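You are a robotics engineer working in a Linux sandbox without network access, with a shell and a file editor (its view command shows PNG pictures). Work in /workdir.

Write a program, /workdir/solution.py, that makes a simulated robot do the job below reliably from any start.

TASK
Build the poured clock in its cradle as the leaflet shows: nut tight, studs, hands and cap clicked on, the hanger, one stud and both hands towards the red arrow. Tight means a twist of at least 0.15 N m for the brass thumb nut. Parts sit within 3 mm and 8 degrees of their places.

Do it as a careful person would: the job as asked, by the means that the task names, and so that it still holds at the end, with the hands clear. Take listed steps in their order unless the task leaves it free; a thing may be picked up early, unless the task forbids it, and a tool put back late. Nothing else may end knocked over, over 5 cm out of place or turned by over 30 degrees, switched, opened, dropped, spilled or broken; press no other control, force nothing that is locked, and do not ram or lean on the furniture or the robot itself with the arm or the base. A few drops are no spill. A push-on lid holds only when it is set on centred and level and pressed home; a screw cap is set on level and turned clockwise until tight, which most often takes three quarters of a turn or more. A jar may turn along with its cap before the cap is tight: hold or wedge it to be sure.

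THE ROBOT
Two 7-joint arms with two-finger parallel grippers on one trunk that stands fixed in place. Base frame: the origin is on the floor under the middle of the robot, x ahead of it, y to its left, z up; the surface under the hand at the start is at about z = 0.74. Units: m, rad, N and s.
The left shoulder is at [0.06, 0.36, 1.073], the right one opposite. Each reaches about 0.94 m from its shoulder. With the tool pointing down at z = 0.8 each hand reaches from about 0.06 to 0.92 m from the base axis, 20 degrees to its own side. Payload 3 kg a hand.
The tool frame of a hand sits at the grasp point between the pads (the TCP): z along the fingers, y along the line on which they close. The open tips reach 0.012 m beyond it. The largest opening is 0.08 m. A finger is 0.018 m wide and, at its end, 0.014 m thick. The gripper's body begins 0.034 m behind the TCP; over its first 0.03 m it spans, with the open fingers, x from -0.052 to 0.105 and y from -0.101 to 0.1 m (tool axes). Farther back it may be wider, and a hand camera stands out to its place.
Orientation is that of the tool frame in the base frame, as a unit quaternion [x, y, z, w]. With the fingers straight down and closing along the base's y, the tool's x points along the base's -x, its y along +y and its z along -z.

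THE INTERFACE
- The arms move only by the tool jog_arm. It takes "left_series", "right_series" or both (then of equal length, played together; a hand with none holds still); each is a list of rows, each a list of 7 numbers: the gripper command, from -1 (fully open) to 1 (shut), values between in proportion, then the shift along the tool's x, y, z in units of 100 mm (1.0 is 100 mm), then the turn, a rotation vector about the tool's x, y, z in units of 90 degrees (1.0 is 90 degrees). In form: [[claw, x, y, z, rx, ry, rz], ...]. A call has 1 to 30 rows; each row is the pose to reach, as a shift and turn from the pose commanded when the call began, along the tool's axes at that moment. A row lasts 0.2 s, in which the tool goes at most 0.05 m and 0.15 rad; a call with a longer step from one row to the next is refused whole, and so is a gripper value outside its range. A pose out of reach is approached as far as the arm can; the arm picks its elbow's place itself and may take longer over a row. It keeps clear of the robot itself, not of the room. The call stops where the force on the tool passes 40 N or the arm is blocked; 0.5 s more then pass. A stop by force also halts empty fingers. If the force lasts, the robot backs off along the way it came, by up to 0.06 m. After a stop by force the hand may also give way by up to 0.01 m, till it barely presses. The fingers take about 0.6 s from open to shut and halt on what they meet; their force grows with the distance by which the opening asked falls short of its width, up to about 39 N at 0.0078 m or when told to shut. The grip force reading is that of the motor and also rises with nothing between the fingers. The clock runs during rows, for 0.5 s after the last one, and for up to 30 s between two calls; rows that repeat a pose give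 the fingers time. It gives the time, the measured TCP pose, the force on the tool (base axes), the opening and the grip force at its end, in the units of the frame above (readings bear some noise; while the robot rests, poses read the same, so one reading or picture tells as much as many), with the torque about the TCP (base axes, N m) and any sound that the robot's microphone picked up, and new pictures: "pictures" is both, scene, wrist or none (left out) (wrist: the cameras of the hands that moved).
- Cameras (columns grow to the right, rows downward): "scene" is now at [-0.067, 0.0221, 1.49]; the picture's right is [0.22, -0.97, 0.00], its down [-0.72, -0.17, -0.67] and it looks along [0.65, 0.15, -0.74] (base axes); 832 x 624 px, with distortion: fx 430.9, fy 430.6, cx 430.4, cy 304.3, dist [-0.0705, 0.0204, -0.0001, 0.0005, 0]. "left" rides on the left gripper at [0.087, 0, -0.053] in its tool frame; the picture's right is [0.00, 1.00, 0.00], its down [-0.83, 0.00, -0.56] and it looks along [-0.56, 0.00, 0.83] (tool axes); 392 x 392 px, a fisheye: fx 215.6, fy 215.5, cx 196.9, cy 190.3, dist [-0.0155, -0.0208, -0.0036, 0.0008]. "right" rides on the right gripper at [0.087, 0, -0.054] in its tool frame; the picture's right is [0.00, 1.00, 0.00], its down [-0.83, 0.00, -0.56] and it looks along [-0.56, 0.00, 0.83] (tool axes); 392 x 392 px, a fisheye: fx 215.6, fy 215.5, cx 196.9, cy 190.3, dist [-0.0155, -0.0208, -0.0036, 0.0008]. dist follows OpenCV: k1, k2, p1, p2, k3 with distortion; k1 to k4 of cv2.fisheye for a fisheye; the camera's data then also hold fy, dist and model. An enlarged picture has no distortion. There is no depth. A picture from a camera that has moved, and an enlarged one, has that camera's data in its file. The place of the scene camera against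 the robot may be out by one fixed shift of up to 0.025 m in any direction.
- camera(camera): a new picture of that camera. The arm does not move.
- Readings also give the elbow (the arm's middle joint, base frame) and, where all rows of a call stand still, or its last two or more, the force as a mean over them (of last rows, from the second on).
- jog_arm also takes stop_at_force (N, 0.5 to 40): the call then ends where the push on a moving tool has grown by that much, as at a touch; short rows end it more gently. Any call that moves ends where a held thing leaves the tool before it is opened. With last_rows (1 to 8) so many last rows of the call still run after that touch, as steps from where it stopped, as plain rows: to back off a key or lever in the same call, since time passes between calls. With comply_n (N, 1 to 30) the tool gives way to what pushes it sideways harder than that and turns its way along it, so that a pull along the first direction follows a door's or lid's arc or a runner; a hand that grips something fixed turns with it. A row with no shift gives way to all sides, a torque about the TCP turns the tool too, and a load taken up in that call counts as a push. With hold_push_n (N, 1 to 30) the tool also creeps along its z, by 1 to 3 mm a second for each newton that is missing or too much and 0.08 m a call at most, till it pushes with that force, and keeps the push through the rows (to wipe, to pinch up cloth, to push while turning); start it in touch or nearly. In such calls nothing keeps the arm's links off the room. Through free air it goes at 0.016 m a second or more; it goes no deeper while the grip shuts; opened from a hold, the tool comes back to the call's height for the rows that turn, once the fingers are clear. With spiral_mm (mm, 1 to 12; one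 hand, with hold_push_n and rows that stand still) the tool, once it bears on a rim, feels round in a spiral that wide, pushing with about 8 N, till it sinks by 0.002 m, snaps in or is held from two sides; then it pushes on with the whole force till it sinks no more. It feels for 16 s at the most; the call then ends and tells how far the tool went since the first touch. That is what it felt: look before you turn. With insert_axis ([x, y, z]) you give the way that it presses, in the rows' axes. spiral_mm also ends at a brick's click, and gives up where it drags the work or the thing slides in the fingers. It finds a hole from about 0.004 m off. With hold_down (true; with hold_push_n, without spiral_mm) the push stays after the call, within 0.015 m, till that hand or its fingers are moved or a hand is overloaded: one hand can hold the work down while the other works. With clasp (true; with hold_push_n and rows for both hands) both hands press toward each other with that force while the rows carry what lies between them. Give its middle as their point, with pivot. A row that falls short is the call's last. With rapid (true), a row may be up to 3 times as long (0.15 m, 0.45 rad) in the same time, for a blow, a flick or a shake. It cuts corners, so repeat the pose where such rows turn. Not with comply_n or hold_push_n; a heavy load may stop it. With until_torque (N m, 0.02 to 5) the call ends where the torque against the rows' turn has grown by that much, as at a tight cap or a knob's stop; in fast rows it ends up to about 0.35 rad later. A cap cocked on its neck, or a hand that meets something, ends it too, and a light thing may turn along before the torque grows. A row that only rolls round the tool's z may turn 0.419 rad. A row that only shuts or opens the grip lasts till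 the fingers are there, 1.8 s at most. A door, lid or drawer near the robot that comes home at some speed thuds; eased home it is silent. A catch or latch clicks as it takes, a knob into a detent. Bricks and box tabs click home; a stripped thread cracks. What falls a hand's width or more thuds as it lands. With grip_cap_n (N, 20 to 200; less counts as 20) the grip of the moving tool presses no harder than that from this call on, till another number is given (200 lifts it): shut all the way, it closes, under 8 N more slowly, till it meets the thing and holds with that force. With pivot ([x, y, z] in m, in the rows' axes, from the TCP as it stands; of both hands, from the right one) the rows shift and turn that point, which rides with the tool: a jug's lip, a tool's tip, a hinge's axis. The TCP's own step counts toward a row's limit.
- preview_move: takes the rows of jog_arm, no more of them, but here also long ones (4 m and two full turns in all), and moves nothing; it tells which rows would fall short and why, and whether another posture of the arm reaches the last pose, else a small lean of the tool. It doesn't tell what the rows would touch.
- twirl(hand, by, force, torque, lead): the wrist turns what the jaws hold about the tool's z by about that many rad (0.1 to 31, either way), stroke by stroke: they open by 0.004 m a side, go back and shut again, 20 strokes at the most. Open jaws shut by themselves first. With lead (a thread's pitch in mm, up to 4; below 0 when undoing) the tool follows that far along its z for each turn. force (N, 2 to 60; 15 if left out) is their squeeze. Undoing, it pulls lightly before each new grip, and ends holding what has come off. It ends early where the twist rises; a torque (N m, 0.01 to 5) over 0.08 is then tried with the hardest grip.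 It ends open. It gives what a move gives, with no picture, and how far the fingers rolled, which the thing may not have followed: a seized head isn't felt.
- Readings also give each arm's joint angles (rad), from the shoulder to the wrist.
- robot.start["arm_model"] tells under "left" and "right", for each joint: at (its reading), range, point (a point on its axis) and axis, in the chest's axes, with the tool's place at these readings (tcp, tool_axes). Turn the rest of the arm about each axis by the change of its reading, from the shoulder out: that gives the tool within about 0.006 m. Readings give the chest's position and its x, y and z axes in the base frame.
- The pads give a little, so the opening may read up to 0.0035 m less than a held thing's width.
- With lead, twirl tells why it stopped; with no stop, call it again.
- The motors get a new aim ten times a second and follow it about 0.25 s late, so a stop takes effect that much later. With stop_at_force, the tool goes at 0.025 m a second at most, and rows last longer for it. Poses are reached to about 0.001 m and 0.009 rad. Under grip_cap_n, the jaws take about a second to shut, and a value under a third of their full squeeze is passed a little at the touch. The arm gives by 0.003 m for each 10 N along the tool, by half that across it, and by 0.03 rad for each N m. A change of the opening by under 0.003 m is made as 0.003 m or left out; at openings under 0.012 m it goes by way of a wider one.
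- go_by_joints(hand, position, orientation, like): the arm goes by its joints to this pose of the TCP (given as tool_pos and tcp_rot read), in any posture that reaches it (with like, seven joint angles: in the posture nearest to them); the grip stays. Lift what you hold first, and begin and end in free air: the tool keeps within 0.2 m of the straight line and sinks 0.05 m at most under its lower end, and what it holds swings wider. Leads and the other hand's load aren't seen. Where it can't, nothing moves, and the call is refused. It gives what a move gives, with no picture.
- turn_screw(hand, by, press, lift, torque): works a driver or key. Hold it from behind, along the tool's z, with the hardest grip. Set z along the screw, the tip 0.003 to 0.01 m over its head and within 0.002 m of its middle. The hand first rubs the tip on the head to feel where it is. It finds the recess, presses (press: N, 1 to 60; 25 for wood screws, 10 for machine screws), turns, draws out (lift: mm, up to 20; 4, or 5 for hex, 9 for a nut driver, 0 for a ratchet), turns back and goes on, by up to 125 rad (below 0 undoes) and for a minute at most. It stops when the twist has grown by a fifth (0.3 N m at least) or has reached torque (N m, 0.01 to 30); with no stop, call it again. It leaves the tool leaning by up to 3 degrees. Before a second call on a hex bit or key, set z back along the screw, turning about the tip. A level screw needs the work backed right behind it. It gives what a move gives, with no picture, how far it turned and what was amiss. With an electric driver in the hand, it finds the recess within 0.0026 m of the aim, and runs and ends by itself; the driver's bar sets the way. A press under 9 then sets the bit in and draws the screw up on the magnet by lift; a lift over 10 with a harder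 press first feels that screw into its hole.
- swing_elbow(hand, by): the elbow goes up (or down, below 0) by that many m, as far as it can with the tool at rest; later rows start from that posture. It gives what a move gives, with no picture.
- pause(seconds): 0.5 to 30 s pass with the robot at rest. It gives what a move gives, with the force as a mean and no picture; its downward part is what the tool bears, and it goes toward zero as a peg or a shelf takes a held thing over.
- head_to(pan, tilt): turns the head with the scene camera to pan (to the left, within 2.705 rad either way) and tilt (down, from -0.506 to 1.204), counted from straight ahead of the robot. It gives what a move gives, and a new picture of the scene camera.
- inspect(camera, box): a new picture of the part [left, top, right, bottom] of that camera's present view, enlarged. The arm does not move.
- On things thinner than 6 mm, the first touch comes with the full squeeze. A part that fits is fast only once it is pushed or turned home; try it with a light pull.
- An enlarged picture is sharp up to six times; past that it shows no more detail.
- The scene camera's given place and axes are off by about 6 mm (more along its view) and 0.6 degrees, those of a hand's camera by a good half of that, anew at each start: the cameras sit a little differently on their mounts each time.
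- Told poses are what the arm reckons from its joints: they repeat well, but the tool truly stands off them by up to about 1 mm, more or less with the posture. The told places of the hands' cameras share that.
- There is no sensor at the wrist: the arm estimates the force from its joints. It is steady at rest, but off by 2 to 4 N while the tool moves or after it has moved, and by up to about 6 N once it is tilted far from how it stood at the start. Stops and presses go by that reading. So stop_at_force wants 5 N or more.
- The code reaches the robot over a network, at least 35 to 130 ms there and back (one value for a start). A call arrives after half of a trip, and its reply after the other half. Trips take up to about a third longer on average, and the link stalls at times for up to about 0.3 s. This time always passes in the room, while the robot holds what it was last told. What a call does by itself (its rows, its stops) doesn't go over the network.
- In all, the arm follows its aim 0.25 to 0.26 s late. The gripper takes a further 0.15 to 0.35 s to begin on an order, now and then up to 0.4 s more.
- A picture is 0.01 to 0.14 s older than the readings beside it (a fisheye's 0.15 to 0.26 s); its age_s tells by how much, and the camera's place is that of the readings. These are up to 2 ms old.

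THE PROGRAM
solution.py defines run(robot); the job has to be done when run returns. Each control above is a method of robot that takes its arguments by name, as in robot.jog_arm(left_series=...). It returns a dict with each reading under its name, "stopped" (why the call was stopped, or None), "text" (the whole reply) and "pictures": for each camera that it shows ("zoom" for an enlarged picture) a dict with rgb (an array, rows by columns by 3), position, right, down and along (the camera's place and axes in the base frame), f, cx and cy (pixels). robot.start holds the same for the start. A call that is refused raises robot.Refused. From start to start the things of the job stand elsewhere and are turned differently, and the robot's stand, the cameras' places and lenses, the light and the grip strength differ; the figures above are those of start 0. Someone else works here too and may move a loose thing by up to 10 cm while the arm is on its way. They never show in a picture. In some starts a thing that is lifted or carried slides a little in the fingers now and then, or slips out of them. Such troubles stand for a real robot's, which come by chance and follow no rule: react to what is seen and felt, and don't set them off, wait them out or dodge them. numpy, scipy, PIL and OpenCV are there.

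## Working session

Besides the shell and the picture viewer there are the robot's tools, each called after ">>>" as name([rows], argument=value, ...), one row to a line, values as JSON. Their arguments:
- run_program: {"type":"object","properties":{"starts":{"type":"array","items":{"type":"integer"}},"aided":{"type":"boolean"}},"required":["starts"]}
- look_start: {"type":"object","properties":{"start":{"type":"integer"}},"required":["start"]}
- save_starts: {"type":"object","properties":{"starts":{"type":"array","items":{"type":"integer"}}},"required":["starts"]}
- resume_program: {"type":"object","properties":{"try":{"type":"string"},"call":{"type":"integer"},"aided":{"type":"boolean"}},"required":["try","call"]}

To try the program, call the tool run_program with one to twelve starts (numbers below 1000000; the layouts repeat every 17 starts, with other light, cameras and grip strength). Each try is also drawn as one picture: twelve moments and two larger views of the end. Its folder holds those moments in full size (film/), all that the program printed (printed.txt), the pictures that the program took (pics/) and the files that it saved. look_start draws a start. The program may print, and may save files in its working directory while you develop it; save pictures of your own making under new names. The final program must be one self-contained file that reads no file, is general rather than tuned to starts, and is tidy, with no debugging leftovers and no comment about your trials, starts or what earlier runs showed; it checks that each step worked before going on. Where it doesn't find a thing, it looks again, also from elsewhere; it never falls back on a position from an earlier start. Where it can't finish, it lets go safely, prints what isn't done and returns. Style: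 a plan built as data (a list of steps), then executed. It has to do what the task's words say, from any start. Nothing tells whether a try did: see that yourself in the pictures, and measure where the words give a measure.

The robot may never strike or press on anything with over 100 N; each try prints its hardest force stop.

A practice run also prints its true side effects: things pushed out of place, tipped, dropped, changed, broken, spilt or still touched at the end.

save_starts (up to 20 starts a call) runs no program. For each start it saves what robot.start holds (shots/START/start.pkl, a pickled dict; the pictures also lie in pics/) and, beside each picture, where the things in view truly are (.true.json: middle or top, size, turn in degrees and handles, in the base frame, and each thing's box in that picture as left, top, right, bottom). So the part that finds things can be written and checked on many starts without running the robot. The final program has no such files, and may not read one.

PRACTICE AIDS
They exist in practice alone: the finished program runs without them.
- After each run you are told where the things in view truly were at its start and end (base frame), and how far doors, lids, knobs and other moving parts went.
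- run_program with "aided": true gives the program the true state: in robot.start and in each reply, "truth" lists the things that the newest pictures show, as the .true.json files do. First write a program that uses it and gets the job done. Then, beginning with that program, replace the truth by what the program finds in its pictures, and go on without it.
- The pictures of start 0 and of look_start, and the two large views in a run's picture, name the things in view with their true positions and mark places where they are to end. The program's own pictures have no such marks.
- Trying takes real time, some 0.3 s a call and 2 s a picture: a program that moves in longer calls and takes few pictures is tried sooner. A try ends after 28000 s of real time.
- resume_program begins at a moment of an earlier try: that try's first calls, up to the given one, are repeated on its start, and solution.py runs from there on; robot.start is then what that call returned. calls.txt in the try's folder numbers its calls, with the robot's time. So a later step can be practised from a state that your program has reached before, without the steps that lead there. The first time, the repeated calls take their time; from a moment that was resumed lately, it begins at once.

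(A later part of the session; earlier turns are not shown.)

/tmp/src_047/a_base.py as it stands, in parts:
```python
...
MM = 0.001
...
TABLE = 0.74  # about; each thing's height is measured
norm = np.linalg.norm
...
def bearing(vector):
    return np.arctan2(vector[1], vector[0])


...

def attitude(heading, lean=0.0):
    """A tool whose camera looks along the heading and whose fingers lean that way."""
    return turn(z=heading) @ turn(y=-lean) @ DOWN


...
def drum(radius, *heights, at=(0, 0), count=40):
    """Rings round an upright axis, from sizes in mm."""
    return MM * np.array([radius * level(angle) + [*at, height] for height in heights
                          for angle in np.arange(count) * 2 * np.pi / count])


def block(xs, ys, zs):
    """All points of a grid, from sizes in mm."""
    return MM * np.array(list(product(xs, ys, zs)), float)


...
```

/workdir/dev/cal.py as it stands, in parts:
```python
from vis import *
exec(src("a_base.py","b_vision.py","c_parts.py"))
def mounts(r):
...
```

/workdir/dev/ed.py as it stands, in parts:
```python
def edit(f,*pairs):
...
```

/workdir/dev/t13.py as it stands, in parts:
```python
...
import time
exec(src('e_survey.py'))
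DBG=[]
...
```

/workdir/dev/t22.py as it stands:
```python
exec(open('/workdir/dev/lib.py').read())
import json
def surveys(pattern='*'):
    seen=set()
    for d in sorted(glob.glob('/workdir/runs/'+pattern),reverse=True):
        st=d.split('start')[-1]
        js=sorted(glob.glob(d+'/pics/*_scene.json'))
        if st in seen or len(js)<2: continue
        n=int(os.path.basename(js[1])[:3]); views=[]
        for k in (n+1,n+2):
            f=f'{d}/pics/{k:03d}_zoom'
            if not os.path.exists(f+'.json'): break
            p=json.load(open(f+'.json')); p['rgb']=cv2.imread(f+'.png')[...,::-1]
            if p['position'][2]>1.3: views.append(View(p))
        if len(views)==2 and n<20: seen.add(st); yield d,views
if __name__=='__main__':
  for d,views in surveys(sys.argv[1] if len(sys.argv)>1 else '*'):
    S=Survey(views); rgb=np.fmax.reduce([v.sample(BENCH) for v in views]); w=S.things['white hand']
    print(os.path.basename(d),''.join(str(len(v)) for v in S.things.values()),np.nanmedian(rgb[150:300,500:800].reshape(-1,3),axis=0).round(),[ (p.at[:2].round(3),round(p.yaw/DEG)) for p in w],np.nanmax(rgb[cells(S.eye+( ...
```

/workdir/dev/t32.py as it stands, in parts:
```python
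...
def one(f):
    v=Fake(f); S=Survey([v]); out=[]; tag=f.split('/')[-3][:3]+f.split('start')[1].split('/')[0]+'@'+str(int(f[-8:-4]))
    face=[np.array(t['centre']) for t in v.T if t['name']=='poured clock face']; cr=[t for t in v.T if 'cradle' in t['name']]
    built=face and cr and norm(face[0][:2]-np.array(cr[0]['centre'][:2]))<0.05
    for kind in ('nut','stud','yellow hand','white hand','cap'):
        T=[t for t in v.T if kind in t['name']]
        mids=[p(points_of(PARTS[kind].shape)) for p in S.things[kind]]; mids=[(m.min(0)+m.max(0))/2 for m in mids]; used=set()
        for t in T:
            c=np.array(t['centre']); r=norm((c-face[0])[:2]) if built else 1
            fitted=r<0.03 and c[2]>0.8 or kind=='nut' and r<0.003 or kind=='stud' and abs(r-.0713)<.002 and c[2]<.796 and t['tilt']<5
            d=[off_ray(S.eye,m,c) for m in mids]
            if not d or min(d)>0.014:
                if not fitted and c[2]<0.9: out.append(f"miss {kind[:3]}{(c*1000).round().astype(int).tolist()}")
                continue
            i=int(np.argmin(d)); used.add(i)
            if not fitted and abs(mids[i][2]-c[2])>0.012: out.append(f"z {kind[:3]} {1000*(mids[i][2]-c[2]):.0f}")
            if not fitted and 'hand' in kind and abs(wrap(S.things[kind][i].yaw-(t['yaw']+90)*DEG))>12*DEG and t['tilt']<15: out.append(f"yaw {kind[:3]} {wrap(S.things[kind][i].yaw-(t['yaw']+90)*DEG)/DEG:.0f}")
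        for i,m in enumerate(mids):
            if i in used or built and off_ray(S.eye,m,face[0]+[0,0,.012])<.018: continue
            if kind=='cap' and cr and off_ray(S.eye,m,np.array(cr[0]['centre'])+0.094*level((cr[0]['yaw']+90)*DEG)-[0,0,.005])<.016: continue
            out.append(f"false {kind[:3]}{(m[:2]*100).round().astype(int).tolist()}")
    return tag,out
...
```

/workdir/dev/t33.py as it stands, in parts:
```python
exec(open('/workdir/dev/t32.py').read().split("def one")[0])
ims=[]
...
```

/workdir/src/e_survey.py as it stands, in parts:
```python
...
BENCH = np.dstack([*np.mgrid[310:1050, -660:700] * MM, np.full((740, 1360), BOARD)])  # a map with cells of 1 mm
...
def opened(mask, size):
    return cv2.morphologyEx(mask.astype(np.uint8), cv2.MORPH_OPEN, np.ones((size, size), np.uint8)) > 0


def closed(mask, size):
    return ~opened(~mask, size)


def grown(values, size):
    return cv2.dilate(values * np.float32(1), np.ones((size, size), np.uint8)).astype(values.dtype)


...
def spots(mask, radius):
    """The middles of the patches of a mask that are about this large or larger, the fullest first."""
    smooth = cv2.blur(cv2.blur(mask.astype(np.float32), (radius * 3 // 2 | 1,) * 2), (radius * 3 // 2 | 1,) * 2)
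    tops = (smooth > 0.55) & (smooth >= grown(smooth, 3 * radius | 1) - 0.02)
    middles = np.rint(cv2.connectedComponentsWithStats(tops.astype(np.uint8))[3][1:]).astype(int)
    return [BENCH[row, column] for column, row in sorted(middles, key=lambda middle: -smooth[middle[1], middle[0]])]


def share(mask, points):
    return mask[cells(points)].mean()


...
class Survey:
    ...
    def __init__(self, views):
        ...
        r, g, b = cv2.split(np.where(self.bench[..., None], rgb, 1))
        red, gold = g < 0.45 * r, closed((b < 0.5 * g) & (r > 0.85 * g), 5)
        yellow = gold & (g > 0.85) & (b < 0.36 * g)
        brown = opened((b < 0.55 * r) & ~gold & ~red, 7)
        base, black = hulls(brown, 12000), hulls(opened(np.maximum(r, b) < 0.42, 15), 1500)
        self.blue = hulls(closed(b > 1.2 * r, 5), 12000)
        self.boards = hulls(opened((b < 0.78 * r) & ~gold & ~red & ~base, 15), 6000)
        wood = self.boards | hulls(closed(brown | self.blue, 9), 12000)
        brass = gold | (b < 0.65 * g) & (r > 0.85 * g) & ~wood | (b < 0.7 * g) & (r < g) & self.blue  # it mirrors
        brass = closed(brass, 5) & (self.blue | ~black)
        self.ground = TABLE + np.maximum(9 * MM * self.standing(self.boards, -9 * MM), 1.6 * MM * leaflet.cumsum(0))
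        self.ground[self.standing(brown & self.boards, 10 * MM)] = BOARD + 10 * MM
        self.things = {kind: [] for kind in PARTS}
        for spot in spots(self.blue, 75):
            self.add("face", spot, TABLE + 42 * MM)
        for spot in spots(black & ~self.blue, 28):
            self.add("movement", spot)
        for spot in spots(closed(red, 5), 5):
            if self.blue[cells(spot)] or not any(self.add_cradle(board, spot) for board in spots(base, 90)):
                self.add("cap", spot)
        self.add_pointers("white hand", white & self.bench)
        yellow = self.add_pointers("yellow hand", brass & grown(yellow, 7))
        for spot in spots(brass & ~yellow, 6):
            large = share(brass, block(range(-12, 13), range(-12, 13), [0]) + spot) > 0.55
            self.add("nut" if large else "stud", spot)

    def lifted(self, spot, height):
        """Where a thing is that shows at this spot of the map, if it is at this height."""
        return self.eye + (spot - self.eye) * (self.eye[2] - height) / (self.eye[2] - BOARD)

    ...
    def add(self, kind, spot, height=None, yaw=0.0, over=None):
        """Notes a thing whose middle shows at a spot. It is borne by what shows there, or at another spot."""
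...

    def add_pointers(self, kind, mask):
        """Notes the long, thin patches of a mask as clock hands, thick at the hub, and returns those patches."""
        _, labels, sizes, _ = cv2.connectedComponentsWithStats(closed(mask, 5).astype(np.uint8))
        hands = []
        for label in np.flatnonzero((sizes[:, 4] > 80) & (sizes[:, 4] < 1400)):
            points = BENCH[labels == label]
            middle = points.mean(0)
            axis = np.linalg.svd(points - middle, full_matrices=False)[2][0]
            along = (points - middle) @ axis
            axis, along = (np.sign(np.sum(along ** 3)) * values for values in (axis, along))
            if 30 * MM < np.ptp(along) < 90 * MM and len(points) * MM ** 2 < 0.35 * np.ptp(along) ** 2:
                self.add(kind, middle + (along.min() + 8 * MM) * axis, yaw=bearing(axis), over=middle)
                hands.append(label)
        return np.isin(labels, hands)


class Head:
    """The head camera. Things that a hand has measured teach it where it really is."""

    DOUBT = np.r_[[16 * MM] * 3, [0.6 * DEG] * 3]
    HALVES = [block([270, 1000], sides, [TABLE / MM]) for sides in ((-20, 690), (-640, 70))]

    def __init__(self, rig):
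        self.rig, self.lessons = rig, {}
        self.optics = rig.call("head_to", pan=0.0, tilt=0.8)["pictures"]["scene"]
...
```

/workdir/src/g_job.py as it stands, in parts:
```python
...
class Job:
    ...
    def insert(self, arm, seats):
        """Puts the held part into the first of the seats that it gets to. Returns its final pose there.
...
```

View /tmp/m.png

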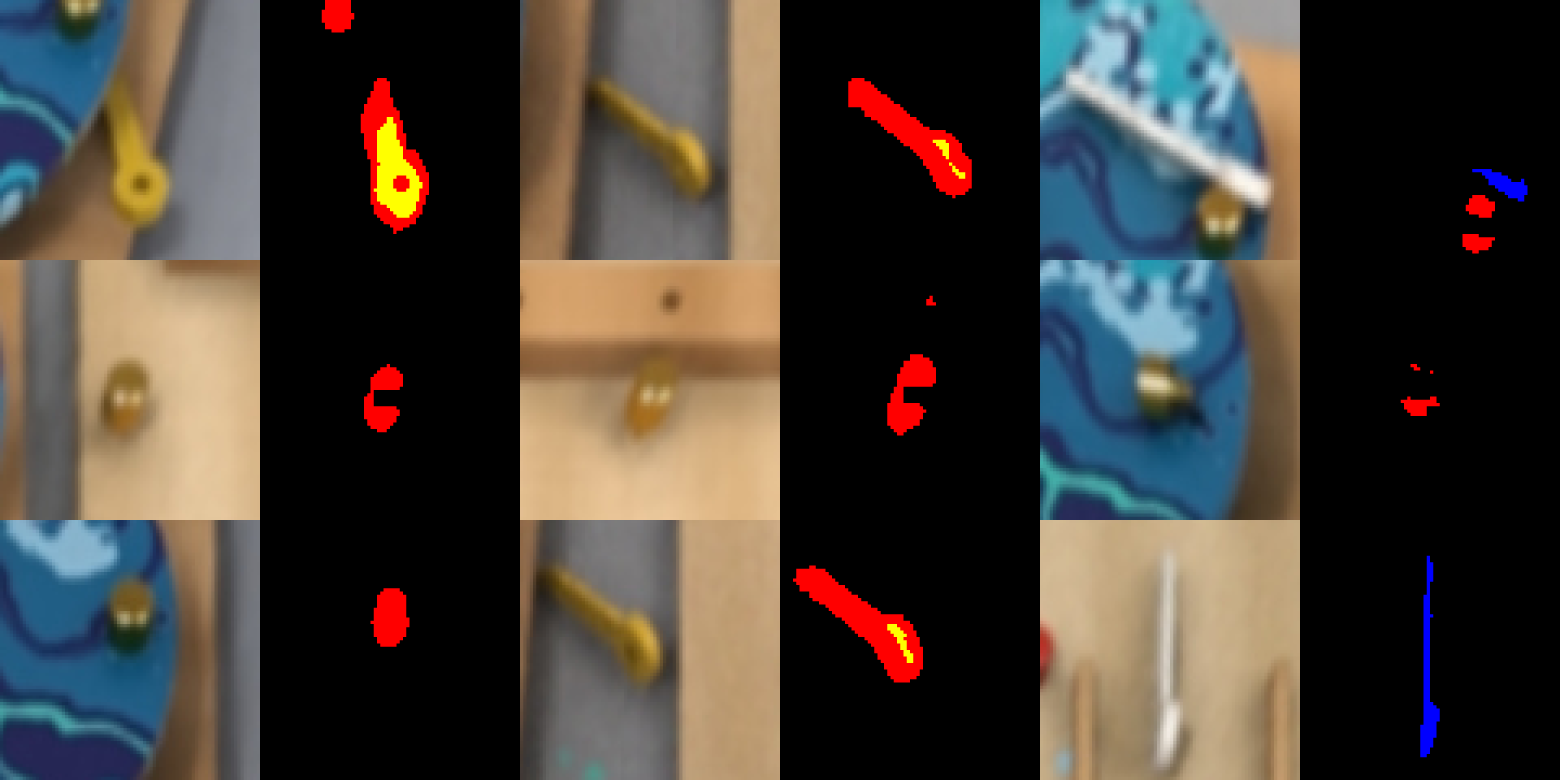

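```bash
cd /workdir; python3 - <<'E'
import sys; sys.path.insert(0,'dev')
from ed import edit
edit('e_survey.py',
("        brass = gold | (b < 0.65","        self.ground = TABLE",'''        on_face = self.blue & ~grown(red, 5) & opened((b < 1.1 * r) | (b < 0.7 * g), 3)
        brass = closed(gold | on_face | (b < 0.65 * g) & (r > 0.85 * g) & ~wood, 7) & (self.blue | ~black)
'''),
("""        self.add_pointers("white hand", white & self.bench)""","    def lifted(",'''        for spot in spots(brass, 6):
            if share(yellow, drum(4, 0) + spot) < 0.5:
                large = share(brass, block(range(-12, 13), range(-12, 13), [0]) + spot) > 0.55
                self.add("nut" if large else "stud", spot)
        self.add_pointers("white hand", white | on_face & (b > 1.1))
        self.add_pointers("yellow hand", brass & grown(yellow, 7))
        if not self.things["yellow hand"]:
            self.add_pointers("yellow hand", brass & grown(yellow, 81))

'''),
("    def add_pointers(self","class Head:",'''    def add_pointers(self, kind, mask):
        """Notes the long, thin patches of a mask as clock hands. They are thickest at the hub."""
        _, labels, sizes, _ = cv2.connectedComponentsWithStats(closed(mask, 5).astype(np.uint8))
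        outside = grown(np.pad(~self.bench, 1, constant_values=True), 5)[1:-1, 1:-1]
        for label in set(np.flatnonzero((sizes[:, 4] > 80) & (sizes[:, 4] < 1400))) - set(labels[outside]):
            points = BENCH[labels == label]
            axis = main_axis(points)
            along = (points - points.mean(0)) @ axis
            if 30 * MM < np.ptp(along) < 90 * MM and len(points) * MM ** 2 < 0.4 * np.ptp(along) ** 2:
                self.add(kind, points.mean(0) + (along.min() + 8 * MM) * axis, yaw=bearing(axis), over=points.mean(0))


'''))
edit('a_base.py',("def attitude(",'''def main_axis(points):
    """The level direction in which points spread the most, towards their thinner end."""
    spread = (points - points.mean(0)) * [1, 1, 0]
    axis = np.linalg.svd(spread, full_matrices=False)[2][0]
    return axis if np.sum((spread @ axis) ** 3) > 0 else -axis


def attitude('''))
edit('/workdir/dev/t32.py',("            if i in used or built","            if kind=='stud' and built and sum(abs(norm((np.array(t['centre'])-face[0])[:2])-.0713)<.003 for t in T)>=3: continue\n            if i in used or built"))
E
time python3 dev/t32.py; python3 dev/t22.py '0[3-4]*' | awk '$2!="11114111"{print $1,$2}' | tr '\n' ';'; cp -r src /tmp/src_new; cp /tmp/src_047/e_survey.py src/; echo; echo old; python3 dev/t22.py '0[3-4]*' | awk '$2!="11114111"{print $1,$2}' | tr '\n' ';'; cp /tmp/src_new/e_survey.py src/; rm -r /tmp/src_new
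```

```text
201 maps
050121 false nut[78,6] @746x4; 050121 false nut[75,7] @768x1; 050128 z yel -13 @456x1; 050128 false nut[70,-11] @1170x2; 050129 false whi[56,67] @332x2; 050129 false whi[56,68] @354x6; 050129 false whi[59,69] @398x1; 050129 false nut[64,4] @733x1; 050131 false nut[72,-7] @691x1; 050131 false cap[82,-17] @758x1; 050133 false nut[75,3] @404x1; 050133 false nut[74,-11] @827x8; 050133 false cap[82,-27] @1003x1

old
047_start105 11113111;046_start3 11113111;
real	0m38.761s
user	1m11.488s
sys	0m4.722s
```

```bash
cd /workdir; ls; wc -l src/*; cat dev/mk
```

```text
dev
pics
runs
shots
solution.py
src
start0
  115 src/a_base.py
  169 src/b_vision.py
  117 src/c_parts.py
  285 src/d_arm.py
  178 src/e_survey.py
   91 src/f_plan.py
  785 src/g_job.py
 1740 total
#!/bin/bash
# mk [final] | mk LAST ATTEMPTS [RUN FIRST]
cd /workdir
if [ "$1" = final ]; then cat src/[a-z]_*.py > solution.py; exit; fi
{ cat src/[a-z]_*.py dev/hook.py; echo "LAST=${1:-99}; ATTEMPTS=${2:-ATTEMPTS}; RESUME='$3'; FIRST=${4:-0}; SAVE=${SAVE:-1}"; [ -n "$EXTRA" ] && cat $EXTRA; } > solution.py
python3 -m py_compile solution.py && rm -rf __pycache__
[ -n "$3" ] && grep "=== step $4 " runs/$3/log.txt
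exit 0
```

```bash
cd /workdir; cat src/a_base.py src/b_vision.py
```

```text
"""Builds the poured clock in its cradle, in the order of the leaflet.

The head camera finds the things roughly, the hand cameras measure them, and a small planner picks
the arm and the grasp for each part. Lengths are in m; the sizes of the parts are written in mm.
"""
from collections import namedtuple
from contextlib import suppress
from itertools import accumulate, chain, islice, product

import cv2
import numpy as np
from scipy.linalg import block_diag
from scipy.optimize import least_squares
from scipy.spatial.transform import Rotation

MM = 0.001
DEG = np.pi / 180
UP = np.array([0.0, 0.0, 1.0])
DOWN = np.diag([-1.0, 1.0, -1.0])  # a tool that points down, its camera towards the robot
TABLE = 0.74  # about; each thing's height is measured
norm = np.linalg.norm


class Trouble(Exception):
    """A step did not go as it should and has to be tried again."""


# ---------------------------------------------------------------- geometry

def turn(x=0.0, y=0.0, z=0.0):
    """The matrix of a rotation vector."""
    return cv2.Rodrigues(np.array([x, y, z], float))[0]


def rotvec(rot):
    return Rotation.from_matrix(rot).as_rotvec()


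def level(angle):
    """The level unit vector at this angle."""
    return np.array([np.cos(angle), np.sin(angle), 0.0])


def bearing(vector):
    return np.arctan2(vector[1], vector[0])


def wrap(angle, period=2 * np.pi):
    return (angle + period / 2) % period - period / 2


def off_ray(eye, through, point):
    """How far a point lies off the ray from the eye through another one."""
    return norm(np.cross(through - eye, point - eye)) / norm(through - eye)


def main_axis(points):
    """The level direction in which points spread the most, towards their thinner end."""
    spread = (points - points.mean(0)) * [1, 1, 0]
    axis = np.linalg.svd(spread, full_matrices=False)[2][0]
    return axis if np.sum((spread @ axis) ** 3) > 0 else -axis


def attitude(heading, lean=0.0):
    """A tool whose camera looks along the heading and whose fingers lean that way."""
    return turn(z=heading) @ turn(y=-lean) @ DOWN


class Pose:
    """A place and an orientation. Calling it maps points from its frame to the outer one."""

    def __init__(self, at=(0, 0, 0), rot=np.eye(3)):
        self.at, self.rot = np.array(at, float), np.array(rot, float)

    def __call__(self, points):
        return np.asarray(points) @ self.rot.T + self.at

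    def __matmul__(self, other):
        return Pose(self(other.at), self.rot @ other.rot)

    def __add__(self, shift):
        return Pose(self.at + shift, self.rot)

    @property
    def inverse(self):
        return Pose(-self.at @ self.rot, self.rot.T)

    @property
    def yaw(self):
        return bearing(self.rot[:, 0])

    @property
    def tilt(self):
        return np.arccos(np.clip(self.rot[2, 2], -1, 1))


def flat(at, yaw=0.0):
    return Pose(at, turn(z=yaw))


def drum(radius, *heights, at=(0, 0), count=40):
    """Rings round an upright axis, from sizes in mm."""
    return MM * np.array([radius * level(angle) + [*at, height] for height in heights
                          for angle in np.arange(count) * 2 * np.pi / count])


def block(xs, ys, zs):
    """All points of a grid, from sizes in mm."""
    return MM * np.array(list(product(xs, ys, zs)), float)


def padded(points, margin):
    """The points with a margin (mm) round each."""
    return (points[:, None] + block(*[[-0.8 * margin, 0.8 * margin]] * 3)).reshape(-1, 3)



# ---------------------------------------------------------------- measuring in pictures

CUES = {  # each is high on one kind of surface
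    "brass": lambda r, g, b: np.maximum(1 - b / np.maximum(r, g), -0.1),
    "shiny brass": lambda r, g, b: np.maximum(CUES["brass"](r, g, b), (b - 195) / 80),  # it may mirror a lamp
    "yellow": lambda r, g, b: np.maximum(np.minimum(r, g) - b, 0) / 200,
    "red": lambda r, g, b: 1 - g / r,
    "white": lambda r, g, b: np.log(np.minimum(r, b)),
    "dark": lambda r, g, b: -0.5 * np.log(r + g + b),
    "blue": lambda r, g, b: np.minimum((b - r) / (b + r), 0.3),
    "hole": lambda r, g, b: -0.2 * np.log(np.maximum(b - 0.7 * r, 0) + 8),
}
Outline = namedtuple("Outline", "points normals cues")
Estimate = namedtuple("Estimate", "pose cov support")  # support: the share of the outline seen on edges


class View:
    """An enlarged picture and its camera."""

    def __init__(self, picture):
        self.camera = Pose(picture["position"], np.array([picture["right"], picture["down"], picture["along"]]).T)
        self.focal, self.middle = picture["f"], np.array([picture["cx"], picture["cy"]])
        self.rgb = cv2.GaussianBlur(picture["rgb"].astype(np.float32), (0, 0), 0.8) + 2
        self.maps = {}

    def project(self, points):
        local = (points - self.camera.at) @ self.camera.rot
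        return self.middle + self.focal * local[..., :2] / np.maximum(local[..., 2:], MM)

    def sample(self, points):
        """The colours at a grid of points, NaN where they are out of sight."""
        pixels = self.project(points).astype(np.float32)
        return cv2.remap(self.rgb, pixels, None, cv2.INTER_LINEAR, borderValue=(np.nan,) * 3)

    def pixel_size(self, point):
        return self.camera.inverse(point)[2] / self.focal

    def slopes(self, outline, pose):
        """How far each point of an outline moves outward (pixels) with the shifts and turns of the pose."""
        moves = (self.project(outline.points + 1e-5 * np.eye(3)[:, None]) - self.project(outline.points)) / 1e-5
        shifts = (moves * outline.normals).sum(2).T
        return np.hstack([shifts, np.cross(outline.points - pose.at, shifts)])

    def rim(self, solid):
        """The corners of a convex solid that make its silhouette, in order and closed."""
        order = cv2.convexHull(self.project(solid).astype(np.float32), returnPoints=False)[:, 0]
        return solid[np.r_[order, order[0]]]

    def blank(self, solids):
        """Rules out what these convex solids hide."""
        for solid in solids:
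            cv2.fillConvexPoly(self.rgb, self.project(self.rim(solid)).round().astype(np.int32), (np.nan,) * 3)
        self.maps = {}

    def outline(self, shape, pose, spacing=4):
        """Points along the edges of a shape: convex solids (or bare edges) with their cues, front ones last."""
        rims = [self.rim(pose(solid)) if len(solid) > 2 else pose(solid) for _, solid in shape]
        corners = [self.project(rim) for rim in rims]
        sides = [np.diff(ring, axis=0) for ring in corners]
        outward = [side[:, ::-1] * [1, -1] / (norm(side, axis=1, keepdims=True) + 1e-9) for side in sides]
        found = []
        for index, (cue, _) in enumerate(shape):
            way = np.r_[0, np.cumsum(norm(sides[index], axis=1))]
            marks = np.arange(spacing / 2, min(way[-1], 4000) if cue else 0, spacing)
            points = np.array([np.interp(marks, way, column) for column in rims[index].T]).T
            seen = np.ones(len(marks), bool)
            for other, (other_cue, solid) in enumerate(shape):
                if len(solid) > 2 and (other > index or other < index and other_cue == cue):
                    beyond = self.project(points) @ outward[other].T - (corners[other][1:] * outward[other]).sum(1)
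                    seen &= beyond.max(1) > 1.5
            normals = outward[index][np.searchsorted(way, marks[seen]) - 1]
            found.append((points[seen], normals, np.full(len(normals), cue or "")))
        return Outline(*(np.concatenate(column) for column in zip(*found)))

    def is_dazzled(self, shape, pose):
        """Tells whether a mirrored lamp whites out what is round a thing."""
        outline = self.outline(shape, pose)
        pixels = self.project(outline.points) + outline.normals * 2 * MM / self.pixel_size(pose.at)
        shades = cv2.remap(self.rgb.min(2), pixels[None].astype(np.float32), None, cv2.INTER_NEAREST, borderValue=np.nan)
        return (shades > 215).sum() > 0.5 * np.isfinite(shades).sum()

    def contrast(self, outline, pixels, gap):
        """The cue inside less the cue outside, at a row of pixels for each point. NaN where hidden."""
        values = np.zeros(pixels.shape[:2])
        for cue in set(outline.cues):
            if cue not in self.maps:
                self.maps[cue] = CUES[cue](*cv2.split(self.rgb))
            own = outline.cues == cue
            for sign in (1, -1):
                spots = (pixels[own] - sign * gap * outline.normals[own, None]).astype(np.float32)
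                values[own] += sign * cv2.remap(self.maps[cue], spots, None, cv2.INTER_LINEAR, borderValue=np.nan)
        return np.where(outline.cues[:, None] == "white", abs(values), values)  # shaded white may be the darker side

    def edges(self, outline, reach):
        """For each point of an outline, how far out the best edge lies (pixels) and how clear it is."""
        offsets = np.arange(-reach - 1, reach + 2)
        pixels = self.project(outline.points)[:, None] + offsets[:, None] * outline.normals[:, None]
        profile = self.contrast(outline, pixels, 1.5)
        visible = np.isfinite(profile[:, reach - 1:reach + 4]).all(1)
        profile = np.nan_to_num(profile)
        best = (profile * (1 - 0.6 * (offsets / (reach + 1)) ** 2))[:, 1:-1].argmax(1) + 1
        before, peak, after = (profile[np.arange(len(best)), best + step] for step in (-1, 0, 1))
        fraction = np.clip(0.5 * (after - before) / np.maximum(2 * peak - before - after, 1e-6), -1, 1)
        return offsets[best] + fraction, np.clip((peak - 0.02) / 0.06, 0, 1) * visible, visible


def guess(pose, shifts, turns):
    """An estimate that may be off by about these shifts (mm) and turns (degrees) along x, y and z."""
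    return Estimate(pose, np.diag(np.r_[np.ones(3) * shifts * MM, np.ones(3) * turns * DEG] ** 2), 0.0)


def widened(estimate, shifts):
    return estimate._replace(cov=estimate.cov + guess(None, shifts, 0).cov)


def nudged(pose, change):
    return Pose(pose.at + change[:3], turn(*change[3:]) @ pose.rot)


def search(view, shape, estimate):
    """Tries a grid of likely poses. Returns the one with the most contrast and the grid's step in pixels."""
    pose, root = estimate.pose, np.linalg.cholesky(estimate.cov)
    outline = view.outline(shape, pose, 6)
    if len(outline.points) < 6:
        raise Trouble("a thing is out of sight")
    _, sigmas, axes = np.linalg.svd(view.slopes(outline, pose) @ root, full_matrices=False)
    sigmas *= np.sqrt(2 / len(outline.points))
    step = 2
    while np.prod(2 * np.round(2.8 * sigmas / step) + 1) > 5000:
        step *= 1.1
    counts = np.round(2.8 * sigmas / step)
    grid = np.array(list(product(*(np.arange(-count, count + 1) for count in counts)))) * step / (sigmas + 1e-9)
    changes = grid @ axes @ root.T
    points = outline.points[:, None] + changes[:, :3] + np.cross(changes[:, 3:], outline.points[:, None] - pose.at)
    scores = np.clip(np.nan_to_num(view.contrast(outline, view.project(points), step)), -0.3, 0.3).sum(0)
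    return nudged(pose, changes[(scores * (1 - 0.012 * (grid ** 2).sum(1))).argmax()]), step


def observe(view, shape, estimate, blur=1.5):
    """Improves an estimate by pulling the outline of the shape onto the edges in a view.

    Blur makes a thing look larger or smaller all round, by about this many pixels. That swell is fitted too.
    """
    prior = estimate.cov + guess(None, 0.3, 0.05).cov
    pose, step = search(view, shape, estimate._replace(cov=prior))
    stiffness, swell = block_diag(np.linalg.inv(prior), blur ** -2), 0.0
    for reach in np.geomspace(max(2.5 * step, 1.5 * MM / view.pixel_size(pose.at)), 4, 7).round().astype(int):
        outline = view.outline(shape, pose)
        offsets, clear, visible = view.edges(outline, reach)
        slopes = np.c_[view.slopes(outline, pose), np.ones(len(offsets))]
        weights = clear / (1 + ((offsets - swell) / (0.4 * reach)) ** 2) ** 2 * 25 / (visible.sum() + 25)
        cov = np.linalg.inv(stiffness + slopes.T @ (weights[:, None] * slopes))
        back = np.r_[estimate.pose.at - pose.at, rotvec(estimate.pose.rot @ pose.rot.T), 0]
        *change, swell = cov @ (slopes.T @ (weights * offsets) + stiffness @ back)
        pose = nudged(pose, change)
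    return Estimate(pose, cov[:6, :6], (clear / (1 + ((offsets - swell) / 1.5) ** 4)).sum() / (visible.sum() + 5))


def likeliest(views, shape, guesses):
    """Follows each guess through all views and returns the estimate that explains them best."""
    results = []
    for first in guesses:
        steps = list(accumulate(views, lambda estimate, view: observe(view, shape, estimate), initial=first))[1:]
        moved = steps[-1].pose.at - first.pose.at
        support = np.mean([step.support for step in steps])
        results.append((support - 0.005 * moved[2] ** 2 / first.cov[2, 2], steps[-1]._replace(support=support)))
    return max(results, key=lambda result: result[0])[1]
```

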